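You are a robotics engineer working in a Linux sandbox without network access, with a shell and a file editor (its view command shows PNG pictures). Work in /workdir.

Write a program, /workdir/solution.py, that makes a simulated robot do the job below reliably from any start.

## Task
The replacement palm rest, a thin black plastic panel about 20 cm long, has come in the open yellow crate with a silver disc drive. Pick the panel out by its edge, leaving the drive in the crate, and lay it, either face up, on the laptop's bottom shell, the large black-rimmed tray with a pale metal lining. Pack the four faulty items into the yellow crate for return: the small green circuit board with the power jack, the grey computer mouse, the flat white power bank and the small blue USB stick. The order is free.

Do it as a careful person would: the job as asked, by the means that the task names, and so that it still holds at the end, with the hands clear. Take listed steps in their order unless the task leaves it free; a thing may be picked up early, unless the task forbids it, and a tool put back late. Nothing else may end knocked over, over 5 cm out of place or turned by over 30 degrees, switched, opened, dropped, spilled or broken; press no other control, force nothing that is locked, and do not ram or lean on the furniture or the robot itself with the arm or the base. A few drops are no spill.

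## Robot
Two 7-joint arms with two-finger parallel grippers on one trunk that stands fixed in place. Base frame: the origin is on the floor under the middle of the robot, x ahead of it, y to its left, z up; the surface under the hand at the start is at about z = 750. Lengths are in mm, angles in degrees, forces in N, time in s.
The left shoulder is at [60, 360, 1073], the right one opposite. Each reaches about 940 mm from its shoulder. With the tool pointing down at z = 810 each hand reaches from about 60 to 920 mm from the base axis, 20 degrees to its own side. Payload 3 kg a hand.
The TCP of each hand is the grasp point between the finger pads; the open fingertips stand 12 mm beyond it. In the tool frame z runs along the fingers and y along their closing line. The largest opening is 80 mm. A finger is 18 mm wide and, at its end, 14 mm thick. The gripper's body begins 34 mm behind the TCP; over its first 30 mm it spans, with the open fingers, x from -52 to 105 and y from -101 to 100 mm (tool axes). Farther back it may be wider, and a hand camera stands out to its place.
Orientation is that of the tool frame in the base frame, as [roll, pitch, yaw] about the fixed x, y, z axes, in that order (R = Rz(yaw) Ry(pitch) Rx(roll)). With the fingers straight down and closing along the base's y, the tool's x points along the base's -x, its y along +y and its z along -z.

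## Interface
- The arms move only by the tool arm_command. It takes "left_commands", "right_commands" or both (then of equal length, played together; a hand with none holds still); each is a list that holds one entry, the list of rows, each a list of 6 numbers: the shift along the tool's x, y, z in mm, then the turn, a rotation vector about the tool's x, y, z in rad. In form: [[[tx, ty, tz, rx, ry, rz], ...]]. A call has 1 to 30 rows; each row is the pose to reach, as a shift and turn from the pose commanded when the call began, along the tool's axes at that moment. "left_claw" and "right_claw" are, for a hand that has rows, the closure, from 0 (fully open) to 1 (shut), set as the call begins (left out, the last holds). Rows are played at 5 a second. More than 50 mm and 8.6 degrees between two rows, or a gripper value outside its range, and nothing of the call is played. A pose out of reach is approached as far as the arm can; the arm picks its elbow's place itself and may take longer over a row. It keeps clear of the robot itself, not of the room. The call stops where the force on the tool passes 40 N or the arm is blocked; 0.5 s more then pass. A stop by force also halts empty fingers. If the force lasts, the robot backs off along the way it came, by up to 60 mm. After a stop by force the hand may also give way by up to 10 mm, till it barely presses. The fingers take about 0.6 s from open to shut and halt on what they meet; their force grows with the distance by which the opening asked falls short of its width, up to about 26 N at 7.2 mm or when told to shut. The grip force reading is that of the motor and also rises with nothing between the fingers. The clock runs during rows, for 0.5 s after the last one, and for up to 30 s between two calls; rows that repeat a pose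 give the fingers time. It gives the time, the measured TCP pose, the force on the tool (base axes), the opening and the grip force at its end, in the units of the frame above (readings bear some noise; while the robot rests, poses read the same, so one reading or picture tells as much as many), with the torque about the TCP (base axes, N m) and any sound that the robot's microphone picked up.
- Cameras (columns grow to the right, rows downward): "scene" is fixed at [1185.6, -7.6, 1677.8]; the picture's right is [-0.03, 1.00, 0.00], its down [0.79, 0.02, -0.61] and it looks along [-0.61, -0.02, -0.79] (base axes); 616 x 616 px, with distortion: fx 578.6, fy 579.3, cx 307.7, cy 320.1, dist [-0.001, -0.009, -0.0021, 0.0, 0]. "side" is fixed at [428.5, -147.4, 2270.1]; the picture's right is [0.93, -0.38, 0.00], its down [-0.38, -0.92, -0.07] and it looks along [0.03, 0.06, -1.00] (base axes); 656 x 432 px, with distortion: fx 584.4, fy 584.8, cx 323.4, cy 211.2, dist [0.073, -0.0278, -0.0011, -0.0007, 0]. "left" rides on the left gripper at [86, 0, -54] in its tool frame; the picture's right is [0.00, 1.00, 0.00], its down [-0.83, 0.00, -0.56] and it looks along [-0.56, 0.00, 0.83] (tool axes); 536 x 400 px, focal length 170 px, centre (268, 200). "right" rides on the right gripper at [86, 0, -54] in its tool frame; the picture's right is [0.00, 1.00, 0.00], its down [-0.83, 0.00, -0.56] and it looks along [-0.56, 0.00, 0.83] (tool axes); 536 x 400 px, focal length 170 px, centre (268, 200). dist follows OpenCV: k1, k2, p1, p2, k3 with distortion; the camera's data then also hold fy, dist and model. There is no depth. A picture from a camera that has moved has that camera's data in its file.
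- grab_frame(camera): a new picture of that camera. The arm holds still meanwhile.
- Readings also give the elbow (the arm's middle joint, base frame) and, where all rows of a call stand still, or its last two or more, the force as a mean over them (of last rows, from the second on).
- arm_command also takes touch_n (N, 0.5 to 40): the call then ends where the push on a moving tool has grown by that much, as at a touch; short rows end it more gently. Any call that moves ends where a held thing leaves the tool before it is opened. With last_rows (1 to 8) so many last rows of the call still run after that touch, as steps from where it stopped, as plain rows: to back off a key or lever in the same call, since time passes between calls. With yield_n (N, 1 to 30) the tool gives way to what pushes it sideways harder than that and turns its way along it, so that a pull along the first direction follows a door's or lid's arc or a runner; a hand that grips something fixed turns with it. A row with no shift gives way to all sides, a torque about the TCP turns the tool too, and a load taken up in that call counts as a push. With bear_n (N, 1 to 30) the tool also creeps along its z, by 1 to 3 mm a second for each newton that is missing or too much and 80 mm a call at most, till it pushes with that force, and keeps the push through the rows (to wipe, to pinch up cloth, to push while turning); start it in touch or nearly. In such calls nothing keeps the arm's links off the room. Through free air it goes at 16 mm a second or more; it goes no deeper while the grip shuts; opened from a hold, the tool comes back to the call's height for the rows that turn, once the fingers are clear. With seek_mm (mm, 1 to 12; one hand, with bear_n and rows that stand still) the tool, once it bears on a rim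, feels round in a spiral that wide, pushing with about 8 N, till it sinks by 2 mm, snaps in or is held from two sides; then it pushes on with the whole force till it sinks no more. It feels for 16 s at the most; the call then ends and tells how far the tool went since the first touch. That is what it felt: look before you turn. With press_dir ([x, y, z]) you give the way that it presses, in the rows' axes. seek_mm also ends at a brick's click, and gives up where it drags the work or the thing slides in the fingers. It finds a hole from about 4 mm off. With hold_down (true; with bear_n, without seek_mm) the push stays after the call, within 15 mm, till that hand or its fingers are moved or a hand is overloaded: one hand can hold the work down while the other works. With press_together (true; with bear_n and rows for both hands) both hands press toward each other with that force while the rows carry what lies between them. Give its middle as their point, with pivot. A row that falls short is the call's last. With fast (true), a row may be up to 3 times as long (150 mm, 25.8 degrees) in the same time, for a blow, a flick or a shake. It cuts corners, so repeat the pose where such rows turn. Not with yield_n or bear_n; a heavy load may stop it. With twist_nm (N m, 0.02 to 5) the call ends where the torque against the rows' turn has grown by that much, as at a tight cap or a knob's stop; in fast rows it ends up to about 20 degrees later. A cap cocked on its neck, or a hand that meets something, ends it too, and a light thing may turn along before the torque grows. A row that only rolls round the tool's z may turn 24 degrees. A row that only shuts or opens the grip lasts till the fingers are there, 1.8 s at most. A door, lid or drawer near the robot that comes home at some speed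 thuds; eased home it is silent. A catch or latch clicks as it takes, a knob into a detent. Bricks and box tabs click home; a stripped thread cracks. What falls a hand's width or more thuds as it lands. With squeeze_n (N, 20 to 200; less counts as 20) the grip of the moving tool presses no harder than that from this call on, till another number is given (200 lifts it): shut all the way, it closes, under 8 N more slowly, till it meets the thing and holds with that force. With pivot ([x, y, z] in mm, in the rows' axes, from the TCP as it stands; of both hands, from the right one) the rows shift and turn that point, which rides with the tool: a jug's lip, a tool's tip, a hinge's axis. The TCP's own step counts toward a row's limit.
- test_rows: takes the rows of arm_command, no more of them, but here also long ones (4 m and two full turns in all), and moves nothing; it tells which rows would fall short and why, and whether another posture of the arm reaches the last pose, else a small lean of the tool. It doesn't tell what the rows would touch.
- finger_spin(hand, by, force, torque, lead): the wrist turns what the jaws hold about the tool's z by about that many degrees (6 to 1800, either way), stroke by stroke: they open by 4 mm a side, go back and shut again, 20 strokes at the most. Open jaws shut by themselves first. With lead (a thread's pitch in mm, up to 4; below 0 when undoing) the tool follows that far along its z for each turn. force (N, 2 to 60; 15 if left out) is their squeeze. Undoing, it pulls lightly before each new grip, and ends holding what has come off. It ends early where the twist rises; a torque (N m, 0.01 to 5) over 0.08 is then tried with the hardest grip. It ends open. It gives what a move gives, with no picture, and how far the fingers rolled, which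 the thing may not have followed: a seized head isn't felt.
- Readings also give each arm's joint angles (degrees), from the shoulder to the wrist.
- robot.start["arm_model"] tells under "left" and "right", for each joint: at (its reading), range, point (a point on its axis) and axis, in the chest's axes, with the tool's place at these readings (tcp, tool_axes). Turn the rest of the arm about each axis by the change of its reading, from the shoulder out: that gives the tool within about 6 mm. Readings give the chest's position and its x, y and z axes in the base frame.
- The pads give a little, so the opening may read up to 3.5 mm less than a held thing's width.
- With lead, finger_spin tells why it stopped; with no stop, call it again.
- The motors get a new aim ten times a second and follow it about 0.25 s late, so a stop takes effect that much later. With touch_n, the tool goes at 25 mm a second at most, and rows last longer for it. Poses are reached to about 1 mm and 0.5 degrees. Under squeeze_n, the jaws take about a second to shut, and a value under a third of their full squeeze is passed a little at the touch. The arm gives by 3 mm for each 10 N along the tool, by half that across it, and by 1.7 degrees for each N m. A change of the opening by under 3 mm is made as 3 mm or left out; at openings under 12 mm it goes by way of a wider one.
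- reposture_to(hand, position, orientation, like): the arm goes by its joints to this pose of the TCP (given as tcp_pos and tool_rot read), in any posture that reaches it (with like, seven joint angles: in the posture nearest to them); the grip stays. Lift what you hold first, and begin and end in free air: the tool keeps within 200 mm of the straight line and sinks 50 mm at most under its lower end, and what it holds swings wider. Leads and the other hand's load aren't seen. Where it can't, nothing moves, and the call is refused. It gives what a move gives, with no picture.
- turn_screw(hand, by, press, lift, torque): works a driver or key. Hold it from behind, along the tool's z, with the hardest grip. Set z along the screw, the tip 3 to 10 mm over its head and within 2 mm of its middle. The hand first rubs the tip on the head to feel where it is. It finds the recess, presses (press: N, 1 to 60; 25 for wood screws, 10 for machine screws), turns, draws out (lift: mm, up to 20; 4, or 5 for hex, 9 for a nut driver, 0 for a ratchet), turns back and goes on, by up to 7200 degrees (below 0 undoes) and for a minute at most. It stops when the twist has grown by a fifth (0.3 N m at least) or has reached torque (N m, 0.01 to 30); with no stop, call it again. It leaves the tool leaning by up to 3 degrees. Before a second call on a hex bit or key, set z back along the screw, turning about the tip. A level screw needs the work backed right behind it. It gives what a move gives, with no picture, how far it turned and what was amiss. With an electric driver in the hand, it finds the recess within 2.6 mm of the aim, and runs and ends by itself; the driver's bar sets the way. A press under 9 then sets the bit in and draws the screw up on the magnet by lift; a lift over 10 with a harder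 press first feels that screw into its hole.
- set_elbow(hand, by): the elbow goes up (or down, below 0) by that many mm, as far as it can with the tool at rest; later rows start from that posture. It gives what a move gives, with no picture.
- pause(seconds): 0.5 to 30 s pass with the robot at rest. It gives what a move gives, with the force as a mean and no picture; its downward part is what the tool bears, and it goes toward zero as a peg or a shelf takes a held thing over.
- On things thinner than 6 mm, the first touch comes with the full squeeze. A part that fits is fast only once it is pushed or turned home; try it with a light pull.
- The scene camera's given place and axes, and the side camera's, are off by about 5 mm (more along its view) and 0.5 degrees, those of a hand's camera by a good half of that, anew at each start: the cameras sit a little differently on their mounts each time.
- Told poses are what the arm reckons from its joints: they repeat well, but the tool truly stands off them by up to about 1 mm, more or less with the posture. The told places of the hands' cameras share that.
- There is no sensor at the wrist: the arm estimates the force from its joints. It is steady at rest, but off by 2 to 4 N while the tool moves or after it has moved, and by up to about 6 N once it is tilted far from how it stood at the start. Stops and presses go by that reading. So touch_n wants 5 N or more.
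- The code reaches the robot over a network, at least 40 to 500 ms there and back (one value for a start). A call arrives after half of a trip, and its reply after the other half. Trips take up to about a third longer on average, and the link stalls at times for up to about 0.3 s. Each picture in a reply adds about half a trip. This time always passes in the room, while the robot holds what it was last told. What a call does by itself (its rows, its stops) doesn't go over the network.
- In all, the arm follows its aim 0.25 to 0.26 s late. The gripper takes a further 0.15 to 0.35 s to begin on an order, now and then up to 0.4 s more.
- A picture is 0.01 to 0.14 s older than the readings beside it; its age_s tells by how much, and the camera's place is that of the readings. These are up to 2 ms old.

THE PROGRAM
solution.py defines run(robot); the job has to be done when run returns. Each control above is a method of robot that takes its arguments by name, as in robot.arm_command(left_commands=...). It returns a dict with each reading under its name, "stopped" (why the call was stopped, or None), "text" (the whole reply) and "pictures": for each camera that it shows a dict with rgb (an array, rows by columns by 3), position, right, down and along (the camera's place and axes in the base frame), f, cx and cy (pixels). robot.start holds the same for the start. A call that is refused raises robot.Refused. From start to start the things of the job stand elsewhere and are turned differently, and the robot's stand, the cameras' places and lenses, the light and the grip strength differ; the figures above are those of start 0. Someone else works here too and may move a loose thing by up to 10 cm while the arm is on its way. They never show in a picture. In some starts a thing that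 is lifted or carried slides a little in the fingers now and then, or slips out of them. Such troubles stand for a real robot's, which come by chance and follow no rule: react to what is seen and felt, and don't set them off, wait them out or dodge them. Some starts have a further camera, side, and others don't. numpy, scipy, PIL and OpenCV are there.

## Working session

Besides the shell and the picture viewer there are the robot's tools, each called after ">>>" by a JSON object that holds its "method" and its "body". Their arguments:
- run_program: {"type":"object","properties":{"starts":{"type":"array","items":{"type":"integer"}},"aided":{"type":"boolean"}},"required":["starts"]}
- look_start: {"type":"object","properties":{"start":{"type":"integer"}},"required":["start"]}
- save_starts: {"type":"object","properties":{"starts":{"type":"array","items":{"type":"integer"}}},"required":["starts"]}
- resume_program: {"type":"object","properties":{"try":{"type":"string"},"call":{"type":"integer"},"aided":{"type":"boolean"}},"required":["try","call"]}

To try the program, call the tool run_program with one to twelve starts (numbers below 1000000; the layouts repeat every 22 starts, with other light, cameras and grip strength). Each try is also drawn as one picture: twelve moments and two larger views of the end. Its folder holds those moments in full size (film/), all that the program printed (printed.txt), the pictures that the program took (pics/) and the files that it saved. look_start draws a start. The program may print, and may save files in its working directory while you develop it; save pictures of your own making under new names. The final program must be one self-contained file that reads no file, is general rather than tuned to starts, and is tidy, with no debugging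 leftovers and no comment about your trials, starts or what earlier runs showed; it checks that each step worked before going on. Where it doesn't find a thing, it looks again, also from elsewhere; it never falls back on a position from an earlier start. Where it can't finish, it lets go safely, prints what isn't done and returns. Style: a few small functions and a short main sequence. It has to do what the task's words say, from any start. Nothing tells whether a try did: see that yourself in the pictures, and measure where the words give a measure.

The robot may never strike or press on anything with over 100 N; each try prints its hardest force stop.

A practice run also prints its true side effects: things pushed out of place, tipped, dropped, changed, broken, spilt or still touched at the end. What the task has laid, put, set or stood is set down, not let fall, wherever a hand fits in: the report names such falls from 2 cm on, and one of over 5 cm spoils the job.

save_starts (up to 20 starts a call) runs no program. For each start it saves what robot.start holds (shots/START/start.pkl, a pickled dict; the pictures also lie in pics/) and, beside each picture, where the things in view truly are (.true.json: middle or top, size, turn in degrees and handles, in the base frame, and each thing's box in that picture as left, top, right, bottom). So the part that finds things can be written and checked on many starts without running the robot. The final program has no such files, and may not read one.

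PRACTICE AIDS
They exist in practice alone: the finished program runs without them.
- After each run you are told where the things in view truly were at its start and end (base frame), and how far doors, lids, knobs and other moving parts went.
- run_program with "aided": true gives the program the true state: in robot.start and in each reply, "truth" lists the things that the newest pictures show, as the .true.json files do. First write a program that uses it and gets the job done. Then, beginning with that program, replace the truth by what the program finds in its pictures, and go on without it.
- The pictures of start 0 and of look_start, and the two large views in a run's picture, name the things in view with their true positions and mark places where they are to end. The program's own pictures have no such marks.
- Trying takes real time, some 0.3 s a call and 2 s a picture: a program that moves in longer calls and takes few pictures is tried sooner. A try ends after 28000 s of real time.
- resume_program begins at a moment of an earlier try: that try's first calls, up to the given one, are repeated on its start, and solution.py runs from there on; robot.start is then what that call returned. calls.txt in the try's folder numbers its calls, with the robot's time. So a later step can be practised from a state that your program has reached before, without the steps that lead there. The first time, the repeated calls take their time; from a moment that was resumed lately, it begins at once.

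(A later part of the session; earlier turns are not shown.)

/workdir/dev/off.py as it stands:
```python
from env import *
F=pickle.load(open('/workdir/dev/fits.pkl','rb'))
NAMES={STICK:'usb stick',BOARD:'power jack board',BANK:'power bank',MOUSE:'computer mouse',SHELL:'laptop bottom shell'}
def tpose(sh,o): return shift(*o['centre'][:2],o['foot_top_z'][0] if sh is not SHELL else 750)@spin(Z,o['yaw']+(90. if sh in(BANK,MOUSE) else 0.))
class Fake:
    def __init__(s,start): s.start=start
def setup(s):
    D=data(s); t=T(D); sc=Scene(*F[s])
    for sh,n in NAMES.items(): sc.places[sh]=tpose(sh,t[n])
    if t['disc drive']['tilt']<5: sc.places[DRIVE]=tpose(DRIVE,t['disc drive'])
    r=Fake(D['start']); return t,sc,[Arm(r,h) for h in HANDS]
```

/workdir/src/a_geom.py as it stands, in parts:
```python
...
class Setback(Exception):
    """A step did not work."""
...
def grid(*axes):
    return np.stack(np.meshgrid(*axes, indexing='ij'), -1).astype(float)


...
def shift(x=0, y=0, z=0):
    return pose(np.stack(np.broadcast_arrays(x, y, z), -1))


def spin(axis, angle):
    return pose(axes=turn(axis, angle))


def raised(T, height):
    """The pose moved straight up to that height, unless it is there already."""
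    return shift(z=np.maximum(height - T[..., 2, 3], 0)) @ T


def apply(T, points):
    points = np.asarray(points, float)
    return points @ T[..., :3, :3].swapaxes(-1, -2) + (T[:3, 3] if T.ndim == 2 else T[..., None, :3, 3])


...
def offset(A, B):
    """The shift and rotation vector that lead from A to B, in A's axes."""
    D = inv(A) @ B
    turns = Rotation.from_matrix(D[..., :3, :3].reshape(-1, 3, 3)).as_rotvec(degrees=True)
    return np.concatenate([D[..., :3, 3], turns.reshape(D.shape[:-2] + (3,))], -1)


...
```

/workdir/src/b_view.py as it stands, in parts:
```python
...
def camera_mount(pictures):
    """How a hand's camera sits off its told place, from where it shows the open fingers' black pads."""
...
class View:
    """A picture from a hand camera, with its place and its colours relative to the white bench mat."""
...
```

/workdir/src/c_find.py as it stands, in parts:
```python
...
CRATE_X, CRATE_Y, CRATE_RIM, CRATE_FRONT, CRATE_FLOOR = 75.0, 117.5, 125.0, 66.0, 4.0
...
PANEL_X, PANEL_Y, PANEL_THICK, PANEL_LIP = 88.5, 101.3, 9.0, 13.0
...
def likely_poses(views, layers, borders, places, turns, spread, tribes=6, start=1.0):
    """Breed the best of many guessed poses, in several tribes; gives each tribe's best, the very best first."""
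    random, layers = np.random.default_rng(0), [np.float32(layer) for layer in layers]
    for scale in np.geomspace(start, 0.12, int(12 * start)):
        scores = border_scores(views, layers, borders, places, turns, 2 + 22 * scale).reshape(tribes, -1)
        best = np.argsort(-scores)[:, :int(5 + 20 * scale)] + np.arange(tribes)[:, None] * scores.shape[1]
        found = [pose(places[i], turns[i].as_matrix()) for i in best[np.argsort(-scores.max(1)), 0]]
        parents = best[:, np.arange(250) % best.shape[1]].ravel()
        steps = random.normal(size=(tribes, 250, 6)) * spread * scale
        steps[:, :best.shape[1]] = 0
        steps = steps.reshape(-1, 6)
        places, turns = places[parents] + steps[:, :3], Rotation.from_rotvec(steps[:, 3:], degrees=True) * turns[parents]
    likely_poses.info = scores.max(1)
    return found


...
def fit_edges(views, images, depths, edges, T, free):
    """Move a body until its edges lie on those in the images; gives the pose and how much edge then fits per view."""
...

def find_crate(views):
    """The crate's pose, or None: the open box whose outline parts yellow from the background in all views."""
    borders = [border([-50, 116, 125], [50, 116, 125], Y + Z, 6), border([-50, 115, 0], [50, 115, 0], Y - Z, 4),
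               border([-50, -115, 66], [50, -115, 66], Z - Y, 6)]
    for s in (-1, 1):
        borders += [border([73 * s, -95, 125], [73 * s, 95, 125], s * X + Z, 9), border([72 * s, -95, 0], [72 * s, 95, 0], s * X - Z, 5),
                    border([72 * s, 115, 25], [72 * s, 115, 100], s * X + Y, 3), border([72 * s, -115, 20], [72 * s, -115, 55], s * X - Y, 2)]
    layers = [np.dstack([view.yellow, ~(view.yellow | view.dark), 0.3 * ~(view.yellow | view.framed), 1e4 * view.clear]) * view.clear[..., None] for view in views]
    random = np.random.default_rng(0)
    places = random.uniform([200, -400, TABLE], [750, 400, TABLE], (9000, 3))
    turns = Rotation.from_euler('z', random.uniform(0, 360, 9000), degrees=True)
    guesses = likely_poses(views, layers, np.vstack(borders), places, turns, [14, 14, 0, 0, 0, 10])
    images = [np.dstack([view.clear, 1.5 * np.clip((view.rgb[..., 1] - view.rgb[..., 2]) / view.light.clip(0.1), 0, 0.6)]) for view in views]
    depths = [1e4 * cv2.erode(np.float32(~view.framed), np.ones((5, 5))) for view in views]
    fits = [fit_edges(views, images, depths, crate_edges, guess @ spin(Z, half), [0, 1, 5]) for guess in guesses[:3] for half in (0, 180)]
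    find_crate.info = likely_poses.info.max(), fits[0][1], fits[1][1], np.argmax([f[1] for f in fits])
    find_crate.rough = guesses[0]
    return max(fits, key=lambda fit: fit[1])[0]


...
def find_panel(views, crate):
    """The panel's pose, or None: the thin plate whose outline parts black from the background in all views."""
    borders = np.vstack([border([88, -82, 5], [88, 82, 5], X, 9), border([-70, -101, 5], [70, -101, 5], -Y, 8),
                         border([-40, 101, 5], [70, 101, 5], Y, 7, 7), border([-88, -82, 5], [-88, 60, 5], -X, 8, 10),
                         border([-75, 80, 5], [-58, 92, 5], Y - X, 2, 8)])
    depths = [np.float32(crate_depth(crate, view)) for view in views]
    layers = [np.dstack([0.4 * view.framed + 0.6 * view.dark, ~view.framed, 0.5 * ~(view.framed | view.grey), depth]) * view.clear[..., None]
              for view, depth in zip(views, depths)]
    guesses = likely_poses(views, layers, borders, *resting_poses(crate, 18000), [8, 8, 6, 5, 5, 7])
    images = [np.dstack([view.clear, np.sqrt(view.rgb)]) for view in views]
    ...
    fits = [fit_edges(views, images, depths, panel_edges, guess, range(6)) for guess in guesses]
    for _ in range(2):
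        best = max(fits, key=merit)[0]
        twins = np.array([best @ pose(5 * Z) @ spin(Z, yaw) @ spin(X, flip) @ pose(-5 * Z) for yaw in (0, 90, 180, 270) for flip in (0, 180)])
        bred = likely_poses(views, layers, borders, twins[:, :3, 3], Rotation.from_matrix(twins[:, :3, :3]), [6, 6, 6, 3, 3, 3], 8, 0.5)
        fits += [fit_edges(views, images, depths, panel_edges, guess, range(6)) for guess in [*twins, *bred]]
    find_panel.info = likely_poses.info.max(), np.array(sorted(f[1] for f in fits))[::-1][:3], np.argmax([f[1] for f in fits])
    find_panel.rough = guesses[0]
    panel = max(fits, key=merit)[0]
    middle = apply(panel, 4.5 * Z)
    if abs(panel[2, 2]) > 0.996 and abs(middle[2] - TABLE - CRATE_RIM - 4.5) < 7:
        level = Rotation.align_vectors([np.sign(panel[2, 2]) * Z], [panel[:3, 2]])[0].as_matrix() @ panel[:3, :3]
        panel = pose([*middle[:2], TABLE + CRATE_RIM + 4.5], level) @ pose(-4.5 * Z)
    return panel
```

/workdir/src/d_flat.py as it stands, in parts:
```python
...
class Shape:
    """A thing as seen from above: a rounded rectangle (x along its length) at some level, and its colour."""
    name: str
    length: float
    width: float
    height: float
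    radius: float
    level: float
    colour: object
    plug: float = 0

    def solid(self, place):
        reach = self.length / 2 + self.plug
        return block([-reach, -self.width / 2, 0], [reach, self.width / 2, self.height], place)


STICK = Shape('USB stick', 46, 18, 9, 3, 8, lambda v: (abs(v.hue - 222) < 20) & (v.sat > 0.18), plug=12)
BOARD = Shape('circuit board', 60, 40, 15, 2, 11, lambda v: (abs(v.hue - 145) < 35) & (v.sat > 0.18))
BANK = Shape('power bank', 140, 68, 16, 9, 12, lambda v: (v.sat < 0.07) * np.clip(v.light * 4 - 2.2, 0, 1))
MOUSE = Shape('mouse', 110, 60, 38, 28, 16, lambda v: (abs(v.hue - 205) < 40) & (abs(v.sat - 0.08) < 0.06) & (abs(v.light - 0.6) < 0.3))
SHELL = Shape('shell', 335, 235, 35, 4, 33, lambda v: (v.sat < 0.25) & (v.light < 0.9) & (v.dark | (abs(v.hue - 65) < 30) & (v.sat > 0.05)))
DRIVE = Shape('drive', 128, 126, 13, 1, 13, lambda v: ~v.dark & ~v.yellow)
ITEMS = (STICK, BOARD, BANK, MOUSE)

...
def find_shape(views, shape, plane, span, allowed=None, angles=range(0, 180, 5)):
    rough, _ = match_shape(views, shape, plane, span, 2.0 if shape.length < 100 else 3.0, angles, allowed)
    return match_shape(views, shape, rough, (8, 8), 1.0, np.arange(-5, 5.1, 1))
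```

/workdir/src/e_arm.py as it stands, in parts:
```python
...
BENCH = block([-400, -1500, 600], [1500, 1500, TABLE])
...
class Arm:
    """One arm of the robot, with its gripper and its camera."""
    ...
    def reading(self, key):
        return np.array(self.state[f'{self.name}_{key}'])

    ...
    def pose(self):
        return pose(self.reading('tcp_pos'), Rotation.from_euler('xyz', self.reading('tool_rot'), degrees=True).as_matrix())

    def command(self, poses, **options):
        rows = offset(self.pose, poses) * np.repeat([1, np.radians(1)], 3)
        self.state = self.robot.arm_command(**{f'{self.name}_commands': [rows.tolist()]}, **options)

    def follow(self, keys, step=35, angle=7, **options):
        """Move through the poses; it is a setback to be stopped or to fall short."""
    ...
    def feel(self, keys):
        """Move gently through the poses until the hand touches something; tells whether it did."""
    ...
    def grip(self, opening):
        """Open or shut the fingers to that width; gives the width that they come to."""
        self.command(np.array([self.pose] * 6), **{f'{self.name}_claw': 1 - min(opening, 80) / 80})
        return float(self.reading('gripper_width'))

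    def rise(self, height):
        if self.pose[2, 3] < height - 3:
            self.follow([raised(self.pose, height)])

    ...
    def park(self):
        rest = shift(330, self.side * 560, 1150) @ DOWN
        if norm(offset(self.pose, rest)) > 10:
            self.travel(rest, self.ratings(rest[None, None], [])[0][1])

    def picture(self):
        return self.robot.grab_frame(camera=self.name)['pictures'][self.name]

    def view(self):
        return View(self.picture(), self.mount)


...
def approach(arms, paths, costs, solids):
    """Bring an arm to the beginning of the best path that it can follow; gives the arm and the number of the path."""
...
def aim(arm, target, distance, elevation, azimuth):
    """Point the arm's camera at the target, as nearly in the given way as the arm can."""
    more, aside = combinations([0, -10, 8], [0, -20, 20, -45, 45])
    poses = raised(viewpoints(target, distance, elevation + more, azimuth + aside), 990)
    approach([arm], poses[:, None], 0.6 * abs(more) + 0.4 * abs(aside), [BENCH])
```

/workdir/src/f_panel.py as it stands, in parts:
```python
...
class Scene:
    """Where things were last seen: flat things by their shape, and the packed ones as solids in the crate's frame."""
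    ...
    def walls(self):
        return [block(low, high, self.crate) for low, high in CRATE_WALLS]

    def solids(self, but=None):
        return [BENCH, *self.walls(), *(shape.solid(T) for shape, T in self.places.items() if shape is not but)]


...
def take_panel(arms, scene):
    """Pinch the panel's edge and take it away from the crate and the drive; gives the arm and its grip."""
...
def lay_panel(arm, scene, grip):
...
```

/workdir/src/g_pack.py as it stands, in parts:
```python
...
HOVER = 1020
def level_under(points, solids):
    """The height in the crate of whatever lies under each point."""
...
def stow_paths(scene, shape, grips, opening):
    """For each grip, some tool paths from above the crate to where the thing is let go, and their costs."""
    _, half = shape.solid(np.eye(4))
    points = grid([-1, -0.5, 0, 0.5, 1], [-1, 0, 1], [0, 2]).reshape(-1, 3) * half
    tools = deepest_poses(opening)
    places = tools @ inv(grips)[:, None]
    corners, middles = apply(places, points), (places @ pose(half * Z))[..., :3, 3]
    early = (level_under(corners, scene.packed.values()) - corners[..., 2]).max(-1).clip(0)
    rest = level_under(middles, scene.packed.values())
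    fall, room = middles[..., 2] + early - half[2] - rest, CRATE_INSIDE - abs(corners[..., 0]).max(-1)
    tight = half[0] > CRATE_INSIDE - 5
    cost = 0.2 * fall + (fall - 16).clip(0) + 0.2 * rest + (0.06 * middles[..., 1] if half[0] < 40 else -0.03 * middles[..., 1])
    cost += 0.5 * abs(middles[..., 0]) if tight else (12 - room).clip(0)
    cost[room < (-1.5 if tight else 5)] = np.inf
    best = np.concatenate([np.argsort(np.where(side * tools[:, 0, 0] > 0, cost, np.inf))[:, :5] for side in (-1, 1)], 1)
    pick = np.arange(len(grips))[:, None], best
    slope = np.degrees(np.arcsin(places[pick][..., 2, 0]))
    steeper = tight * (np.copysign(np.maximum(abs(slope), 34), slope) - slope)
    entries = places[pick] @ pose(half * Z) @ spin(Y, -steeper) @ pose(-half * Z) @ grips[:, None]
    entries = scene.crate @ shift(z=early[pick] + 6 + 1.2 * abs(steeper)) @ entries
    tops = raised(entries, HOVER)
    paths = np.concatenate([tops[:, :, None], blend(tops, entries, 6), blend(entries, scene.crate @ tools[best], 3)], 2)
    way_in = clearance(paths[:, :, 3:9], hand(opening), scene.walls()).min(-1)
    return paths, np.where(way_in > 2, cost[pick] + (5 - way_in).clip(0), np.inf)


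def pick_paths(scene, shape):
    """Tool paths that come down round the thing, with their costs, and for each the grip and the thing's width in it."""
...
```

```bash
cd /workdir && python - <<'E'
p='/workdir/src/g_pack.py'; s=open(p).read()
s=s.replace('''    cost = 0.2 * fall + (fall - 16).clip(0) + 0.2 * rest + (0.06 * middles[..., 1] if half[0] < 40 else -0.03 * middles[..., 1])
    cost += 0.5 * abs(middles[..., 0]) if tight else (12 - room).clip(0)
''','''    slopes = np.degrees(np.arcsin(places[..., 2, 0]))
    cost = 0.2 * fall + (fall - 17).clip(0) + 0.1 * abs(slopes) + 0.25 * under.max(-1) + (0.08 if half[0] < 40 else -0.08) * middles[..., 1]
    cost += 0.5 * abs(middles[..., 0]) if tight else (12 - room).clip(0)
''').replace('''    early = (level_under(corners, scene.packed.values()) - corners[..., 2]).max(-1).clip(0)
    rest = level_under(middles, scene.packed.values())
''','''    under, rest = level_under(corners, scene.packed.values()), level_under(middles, scene.packed.values())
    early = (under - corners[..., 2]).max(-1).clip(0)
''').replace("    slope = np.degrees(np.arcsin(places[pick][..., 2, 0]))\n","    slope = slopes[pick]\n").replace("[:, :5]","[:, :10]")
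s+='''

def pick(arms, scene, shape):
    """Grip a thing on the bench and lift it; gives the arm, the tool's pose at the grip, the grip and the width held."""
    paths, costs, plans = pick_paths(scene, shape)
    arm, n = approach(arms, paths, costs, scene.solids())
    grip, width = plans[n]
    arm.follow([shift(z=80) @ paths[n][-1]])
    place, score = find_shape([arm.view()], shape, scene.places[shape], (6, 6), angles=(-5, 0, 5))
    if score < 0.6 * shape.sure or np.any(abs(offset(place, scene.places[shape])) > 7):
        raise Setback(f'the {shape.name} has moved')
    tool = place @ inv(scene.places[shape]) @ paths[n][-1]
    arm.follow([shift(z=shape.height + 15) @ tool], claw=min(width + 30, 80))
    if arm.feel([tool]) and arm.pose[2, 3] > tool[2, 3] + 3:
        raise Setback(f'the fingers came down on something beside the {shape.name}')
    held = arm.grip(0)
    if not width - 16 < held < width + 6 or held < 5:
        raise Setback(f'the fingers missed the {shape.name}')
    arm.follow([shift(z=30) @ tool, raised(tool, HOVER)], 25)
    return arm, tool, grip, held


def stow(arm, scene, shape, grip, held):
    """Lower the held thing into the crate until it rests or the hand goes no deeper, and let it go."""
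    opening = min(held + 12, 80)
    for _ in range(3):
        paths, costs = stow_paths(scene, shape, grip[None], opening)
        path = paths[0, approach([arm], paths[0], costs[0], [BENCH, *scene.walls()])[1]]
        if not crate_has_moved(arm, scene):
            break
    else:
        raise Setback('the crate does not stay in place')
    arm.follow([raised(path[6], TABLE + CRATE_RIM + 75)], 25)
    arm.feel(path[6::3])
    if arm.pose[2, 3] > path[6][2, 3] + 15:
        raise Setback(f'the {shape.name} caught on the way into the crate')
    if arm.reading('gripper_width') < held - 6:
        raise Setback(f'the {shape.name} slipped out')
    place = inv(scene.crate) @ arm.pose @ inv(grip)
    scene.packed[shape] = shape.solid(shift(*place[:2, 3], level_under(place[:3, 3], scene.packed.values())))
    del scene.places[shape]
    arm.grip(opening)
    arm.follow([shift(z=10) @ arm.pose, shift(z=10) @ path[6], path[0]], 20, 5)
    arm.grip(80)
'''
open(p,'w').write(s)
p='/workdir/src/e_arm.py'; s=open(p).read()
s=s.replace('''    def command(self, poses, **options):
        rows =''','''    def command(self, poses, claw=None, **options):
        if claw is not None:
            options[f'{self.name}_claw'] = 1 - claw / 80
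        rows =''').replace("**{f'{self.name}_claw': 1 - min(opening, 80) / 80})","claw=opening)")
open(p,'w').write(s)
p='/workdir/src/d_flat.py'; s=open(p).read()
s=s.replace("    level: float\n","    level: float\n    sure: float\n")
s=s.replace("9, 3, 8, lambda","9, 3, 8, 0.47, lambda").replace("15, 2, 11, lambda","15, 2, 11, 0.35, lambda").replace("16, 9, 12, lambda","16, 9, 12, 0.7, lambda").replace("38, 28, 16, lambda","38, 28, 16, 0.33, lambda").replace("35, 4, 33, lambda","35, 4, 33, 0.4, lambda").replace("13, 1, 13, lambda","13, 1, 13, 0.5, lambda")
s=s.replace("ITEMS = (STICK, BOARD, BANK, MOUSE)","ITEMS = (BANK, STICK, BOARD, MOUSE)")
open(p,'w').write(s)
p='/workdir/src/c_find.py'; s=open(p).read()
s=s.replace("    likely_poses.info = scores.max(1)\n","")
import re
s=re.sub(r"    find_(crate|panel)\.(info|rough) = .*\n","",s)
s=s.replace('''    images = [np.dstack([view.clear, 1.5 * np.clip((view.rgb[..., 1] - view.rgb[..., 2]) / view.light.clip(0.1), 0, 0.6)]) for view in views]
    depths = [1e4 * cv2.erode(np.float32(~view.framed), np.ones((5, 5))) for view in views]
    fits = [fit_edges(views, images, depths, crate_edges, guess @ spin(Z, half), [0, 1, 5]) for guess in guesses[:3] for half in (0, 180)]
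    return max(fits, key=lambda fit: fit[1])[0]
''','''    return max((fit_crate(views, guess @ spin(Z, half)) for guess in guesses[:3] for half in (0, 180)), key=lambda fit: fit[1])
''').replace('''def find_crate(views):
    """The crate's pose, or None: the open box whose outline parts yellow from the background in all views."""''','''def fit_crate(views, guess):
    images = [np.dstack([view.clear, 1.5 * np.clip((view.rgb[..., 1] - view.rgb[..., 2]) / view.light.clip(0.1), 0, 0.6)]) for view in views]
    depths = [1e4 * cv2.erode(np.float32(~view.framed), np.ones((5, 5))) for view in views]
    return fit_edges(views, images, depths, crate_edges, guess, [0, 1, 5])


def find_crate(views):
    """The pose and support of the open box whose outline parts yellow from the background in all views."""''')
s=s.replace("The panel's pose, or None: the thin plate","The pose and support of the thin plate").replace("    panel = max(fits, key=merit)[0]\n","    panel, support = max(fits, key=merit)\n").replace("    return panel\n","    return panel, support\n")
open(p,'w').write(s)
E
cat > src/h_main.py <<'E'

# ---------------------------------------------------------------- looking for things

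def off_crate(scene):
    return lambda points: np.any(abs(apply(inv(scene.crate), points))[..., :2] > [CRATE_X, CRATE_Y], -1)


def survey(arms, scene):
    """Look the bench over, calibrating the hand cameras on the way, and note where things seem to be."""
    views = []
    for arm in arms:
        pictures = [arm.robot.start['pictures'][arm.name]]
        for x, y, distance, elevation, azimuth in ((450, 330, 450, 84, 0), (720, 120, 400, 62, -15), (450, 40, 420, 76, -30)):
            aim(arm, [x, arm.side * y, TABLE], distance, elevation, arm.side * azimuth)
            pictures.append(arm.picture())
        arm.mount = camera_mount(pictures)
        views += [View(picture, arm.mount) for picture in pictures[1:]]
    scene.crate = find_crate(views)[0]
    for shape in (SHELL, *ITEMS):
        plane, span = (shift(780, 0, TABLE), (220, 250)) if shape is SHELL else (shift(480, 0, TABLE), (300, 680))
        place, score = find_shape(views, shape, plane, span, off_crate(scene))
        if score > 0.8 * shape.sure:
            scene.places[shape] = place


def views_round(arms, target, aside=0):
    views = []
    for arm in arms:
        for distance, elevation, azimuth in ((320, 66, 10), (320, 80, -50), (340, 56, -95)):
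            aim(arm, target, distance, elevation, arm.side * azimuth + aside)
            views.append(arm.view())
    return views


def locate_panel(arms, scene):
    """Find the crate, the panel and the drive on it from all round, and again from other sides if need be."""
    for aside in (0, 25, -25):
        views = views_round(arms[::-1], apply(scene.crate, 100 * Z), aside)
        crate, support = find_crate(views)
        if support > 8:
            scene.crate = crate
            scene.panel, support = find_panel(views, crate)
            if support > 15:
                break
    else:
        raise Setback('the panel is not to be seen')
    scene.places.pop(DRIVE, None)
    if scene.panel[2, 2] > 0.99:
        place, score = find_shape(views, DRIVE, scene.panel @ shift(z=PANEL_THICK), (50, 50), angles=range(0, 90, 3))
        if score > DRIVE.sure:
            scene.places[DRIVE] = place


def locate_crate(arm, scene):
    """Find the crate from several sides; gives the views."""
    for aside in (0, 30):
        views = views_round([arm], apply(scene.crate, 100 * Z), aside)
        crate, support = find_crate(views)
        if support > 12:
            scene.crate = crate
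            return views
    raise Setback('the crate is not to be seen')


def crate_has_moved(arm, scene):
    crate, support = fit_crate([arm.view()], scene.crate)
    moved = support < 8 or np.any(abs(offset(crate, scene.crate)) > [4, 6, 1, 1, 1, 2.5])
    if moved:
        locate_crate(arm, scene)
    return moved


def locate(arms, scene, shape):
    """Look closely where a thing was last seen, and then from ever farther places, until it is found."""
    spots = grid([420, 680], [-450, -150, 150, 450], [TABLE]).reshape(-1, 3)
    last = scene.places[shape][:3, 3] if shape in scene.places else apply(scene.crate, [0, 0, 0])
    for spot in [last, *spots[np.argsort(norm(spots - last, axis=1))]]:
        arm = arms[int(spot[1] < scene.crate[1, 3])]
        aim(arm, spot, 300, 76, 0)
        place, score = find_shape([arm.view()], shape, pose(spot), (200, 200), off_crate(scene))
        if score > shape.sure:
            scene.places[shape] = place
            return
    raise Setback(f'the {shape.name} is not to be seen')


# ---------------------------------------------------------------- the job

def move_panel(arms, scene):
    locate_panel(arms, scene)
    arm, grip = take_panel(arms, scene)
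    scene.places.pop(DRIVE, None)
    lay_panel(arm, scene, grip)
    views = locate_crate(arm, scene)
    place, score = find_shape([view for view in views], DRIVE, scene.crate @ shift(z=CRATE_FLOOR), (8, 50), angles=(-4, 0, 4))
    if score > DRIVE.sure:
        scene.packed[DRIVE] = DRIVE.solid(inv(scene.crate) @ place)


def pack(arms, scene, shape):
    locate(arms, scene, shape)
    arm, tool, grip, held = pick(arms, scene, shape)
    stow(arm, scene, shape, grip, held)


def attempt(job, arms, *details):
    for _ in range(2):
        try:
            job(arms, *details)
            return True
        except Setback as setback:
            print(f'Setback: {setback}')
            for arm in arms:
                if arm.reading('gripper_width') < 78:
                    arm.grip(80)
                arm.rise(HOVER)
    return False


def run(robot):
    arms, scene = [Arm(robot, 'left'), Arm(robot, 'right')], Scene()
    arms[0].other, arms[1].other = arms[::-1]
    survey(arms, scene)
    attempt(move_panel, arms, scene)
    for shape in ITEMS:
        attempt(pack, arms, scene, shape)
    for arm in arms:
        arm.park()
E
cat > dev/hook.py <<'E'


# ======== development hook
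import time as _time, pickle as _pickle, traceback as _tb
np.set_printoptions(precision=1, suppress=True, linewidth=200)
_L = open('log.txt', 'w'); _T0 = _time.time(); _S = {'truth': {}, 'n': 0, 'time': 0, 'pic': 0}
def log(*a): print('%6.1f %4.0f #%d' % (_S['time'], _time.time() - _T0, _S['n']), *a, file=_L, flush=True)
def _p(T): return np.r_[T[:3, 3], Rotation.from_matrix(T[:3, :3]).as_euler('xyz', degrees=True)]
_N = {'USB stick': 'usb stick', 'circuit board': 'power jack board', 'power bank': 'power bank', 'mouse': 'computer mouse', 'shell': 'laptop bottom shell', 'drive': 'disc drive'}
def _tr(n):
    t = _S['truth'].get(n); return t and (t['centre'], t.get('yaw'), t.get('tilt'))
class _Rob:
    def __init__(s, r): s.r = r; s.start = r.start; s.Refused = r.Refused; s.see(r.start)
    def see(s, o):
        for t in o.get('truth', []) or []:
            old = _S['truth'].get(t['name'])
            if old and 'centre' in t and norm(np.subtract(old['centre'], t['centre'])) > 2.5: log('      truth moved', t['name'], old['centre'], '->', t['centre'], t.get('yaw'), t.get('tilt'))
            _S['truth'][t['name']] = t
    def __getattr__(s, name):
        def f(**k):
            try: o = getattr(s.r, name)(**k)
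            except s.r.Refused as e: log('    REFUSED', name, str(e)[:200]); raise
            _S['n'] += 1; _S['time'] = o.get('time', _S['time']); s.see(o)
            h = k.get('hand') or ('left' if 'left_commands' in k else 'right')
            if name in ('arm_command', 'reposture_to'):
                log('     ', name[:3], h[0], len(k.get(h + '_commands', [[]])[0]), np.array(o[h + '_tcp_pos']), np.array(o[h + '_tool_rot']).round(), 'w', o[h + '_gripper_width'], 'F', o[h + '_contact_force'], 'q', np.array(o[h + '_joint angles']).round().astype(int), 'like %s' % np.round(k['like']) if 'like' in k else '', o['stopped'] or '')
            else: log('     ', name, k)
            return o
        return f
def _wrap(name, show):
    g = globals(); f = g[name]
    def w(*a, **k):
        r = f(*a, **k); log(name, show(a, r)); return r
    g[name] = w
_wrap('find_crate', lambda a, r: (_p(r[0]), round(r[1], 1), _tr('parts bin')))
_wrap('find_panel', lambda a, r: (_p(r[0] @ shift(z=6.5)), round(r[1], 1), _tr('palm rest')))
_wrap('find_shape', lambda a, r: (a[1].name, _p(r[0])[[0, 1, 5]], round(float(r[1]), 2), _tr(_N.get(a[1].name, 'palm rest'))))
_wrap('camera_mount', lambda a, r: r)
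_wrap('best_ways', lambda a, r: (len(a[1]), len(r), r and (round(r[0][0], 1), round(float(a[2][r[0][1]]), 1), r[0][2].name, r[0][3] is not None)))
_fc = fit_crate
def fit_crate(v, g):
    r = _fc(v, g)
    if len(v) == 1: log('fit_crate', offset(g, r[0]), round(r[1], 1), _p(r[0])[[0, 1, 5]], _tr('parts bin'))
    return r
_print = print
def print(*a, **k):
    if 'file' not in k: log('PRINT', *a)
    _print(*a, **k)
_run = run
def run(robot):
    try: _run(_Rob(robot))
    except Exception: log(_tb.format_exc()); _print(_tb.format_exc()[-600:])
    _print('sim %.0f s, real %.0f s' % (_S['time'], _time.time() - _T0))
E
./mk src/*.py dev/hook.py; cd dev; python t14.py 44 45 46 60
```

```text
layout 0
   power bank     13.6/11.9 w68 grip x -14 pitch -12  t 0.5 0.4 | 10.2/9.0 tool [-16.  -2.  52.] pitch -0 item [-2. -2. 33.] tilt 12 
   USB stick      7.3/6.6 w18 grip x  -1 pitch  15  t 0.7 0.4 | 6.9/4.8 tool [-16. -58.  44.] pitch 8 item [-17. -58.  27.] tilt 7 
   circuit board  18.0/10.6 w40 grip x -15 pitch  15  t 0.9 0.3 | 8.4/7.4 tool [-24. -34.  48.] pitch 16 item [-13. -34.  31.] tilt 1 
   mouse          23.6/16.5 w60 grip x  -8 pitch  15  t 0.6 0.4 | 14.6/14.0 tool [  8. -18.  58.] pitch 16 item [  4. -18.  42.] tilt 1 
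layout 1
   power bank     41.0/18.9 w68 grip x -28 pitch -12 R t 0.4 0.4 | 15.6/14.4 tool [-28.  -2.  44.] pitch 8 item [-3. -2. 18.] tilt 20 
   USB stick      10.7/8.6 w18 grip x  -1 pitch  15  t 0.7 0.4 | 7.6/6.8 tool [-16. -34.  44.] pitch 8 item [-17. -34.  27.] tilt 7 
   circuit board  19.9/10.4 w40 grip x  -3 pitch  30  t 0.8 0.5 | 7.5/6.8 tool [-20. -42.  54.] pitch 24 item [-24. -42.  36.] tilt 6 
   mouse          39.5/18.6 w60 grip x -28 pitch -12 R t 0.6 0.4 | 27.4/19.4 tool [ 32. -26.  44.] pitch 8 item [  7. -26.  18.] tilt 20 
layout 2
   power bank NONE inf
   USB stick      7.5/6.6 w18 grip x  -1 pitch  15  t 0.7 0.4 | 5.5/4.8 tool [ 16. -58.  44.] pitch 8 item [ 17. -58.  27.] tilt 7 
   circuit board  14.1/7.3 w40 grip x  -1 pitch  15  t 0.8 0.4 | 6.2/5.5 tool [ 16. -50.  44.] pitch 8 item [ 17. -50.  27.] tilt 7 
   mouse          18.6/16.4 w60 grip x  -8 pitch  15  t 0.5 0.3 | 15.4/13.8 tool [ -8. -34.  58.] pitch 16 item [ -4. -34.  42.] tilt 1 
layout 16
   power bank     48.0/27.4 w68 grip x -29 pitch  30 R t 0.4 0.4 | 23.6/20.8 tool [-24.  -2.  44.] pitch 16 item [ 3. -2. 33.] tilt 14 
   USB stick      9.7/8.6 w18 grip x  -1 pitch  15  t 0.8 0.4 | 7.7/6.8 tool [-16. -34.  44.] pitch 8 item [-17. -34.  27.] tilt 7 
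   circuit board  28.1/7.7 w40 grip x  -1 pitch  15 R t 0.8 0.6 | 6.8/5.9 tool [-16. -42.  44.] pitch 8 item [-17. -42.  27.] tilt 7 
   mouse          16.9/16.1 w60 grip x  -8 pitch  15  t 0.6 0.4 | 14.2/13.6 tool [ -8. -26.  58.] pitch 16 item [ -4. -26.  42.] tilt 1 
```

>>> {"method": "run_program", "body": {"starts": [2], "aided": true}}

```text
start 2: the program ran to its end; ended at 556 s after 246 calls; force stops 0; side effects: none; picture: runs/017_start2/film.png
truly, at the start (base frame, mm): palm rest middle [360.0, -50.0, 881.0], turned -180.0 degrees; laptop bottom shell middle [731.0, -17.0, 775.0], turned 90.0 degrees; power bank middle [434.0, 476.0, 757.0], turned 99.0 degrees; parts bin middle [394.0, -112.0, 812.0], turned 118.0 degrees; power jack board middle [326.0, 148.0, 757.0], turned -44.0 degrees; computer mouse middle [465.0, -319.0, 769.0], turned 131.0 degrees; usb stick middle [514.0, 115.0, 754.0], turned -148.0 degrees; disc drive middle [356.0, -58.0, 890.0], turned -173.0 degrees; disc drive tray middle [352.0, -69.0, 889.0], slid to 0.0 (shut 0.0, open 95.0); soldering iron cord middle [732.0, -277.0, 777.0]; laptop display middle [746.0, -31.0, 758.0], turned 90.0 degrees; tweezers leg middle [552.0, 253.0, 754.0], turned to -0.0 degrees (shut 0.0, open 6.0); tweezers middle [558.0, 256.0, 754.0], turned 90.0 degrees; steel parts dish middle [630.0, 300.0, 759.0], turned 86.0 degrees; small plastic cup middle [600.0, 480.0, 772.0], turned 90.0 degrees; soldering iron plug middle [615.0, -470.0, 807.0], turned 90.0 degrees
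truly, at the end (base frame, mm): palm rest middle [736.0, 24.0, 785.0], turned 85.0 degrees; laptop bottom shell middle [731.0, -17.0, 775.0], turned 90.0 degrees; power bank middle [400.0, -115.0, 782.0], turned -152.0 degrees; parts bin middle [396.0, -116.0, 812.0], turned 118.0 degrees; power jack board middle [389.0, -95.0, 809.0], turned -62.0 degrees; computer mouse middle [407.0, -138.0, 823.0], turned -151.0 degrees; usb stick middle [388.0, -95.0, 797.0], turned 118.0 degrees; lid middle [600.0, 770.0, 873.0], turned 90.0 degrees
truly, parts that move: disc drive tray slides from 0 (shut) to 95 (open) mm: 0 at the start, 0 to 0 on the way, 0 at the end; tweezers leg turns from 0 (shut) to 6 (open) degrees: -0 at the start, -0 to -0 on the way, -0 at the end; bit case lid turns from 0 (shut) to 180 (open) degrees: 180 at the start, 180 to 180 on the way, 180 at the end; bench socket switch turns from -14 (shut) to 14 (open) degrees: -14 at the start, -14 to -14 on the way, -14 at the end; fan rotor turns from 0 (shut) to 360 (open) degrees: 0 at the start, 0 to 0 on the way, 0 at the end; multimeter dial turns from 0 (shut) to 120 (open) degrees: 0 at the start, 0 to 0 on the way, 0 at the end; hinge leaf turns from 0 (shut) to 175 (open) degrees: -0 at the start, -0 to -0 on the way, -0 at the end
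Setback: the left arm was stopped: stopped in row 6 (left hand): the force on the tool changed by as much as was asked; the commanded pose now lies on the row's line, as far along as the tool got
Setback: the fingers missed the panel
Setback: the left arm was stopped: stopped in row 19 (left hand): the force on the tool changed by as much as was asked; the commanded pose now lies on the row's line, as far along as the tool got
Setback: the power bank is not to be seen
Setback: the left arm was stopped: stopped in row 3 (left hand): the force on the tool changed by as much as was asked; the commanded pose now lies on the row's line, as far along as the tool got
Setback: the left arm was stopped: stopped in row 19 (left hand): the force on the tool changed by as much as was asked; the commanded pose now lies on the row's line, as far along as the tool got
Setback: the left arm was stopped: stopped in row 18 (left hand): the force on the tool changed by as much as was asked; the commanded pose now lies on the row's line, as far along as the tool got
Setback: the circuit board is not to be seen
Setback: the right arm was stopped: stopped in row 17 (right hand): the force on the tool changed by as much as was asked; the commanded pose now lies on the row's line, as far along as the tool got
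Setback: the mouse is not to be seen
sim 556 s, real 637 s
```

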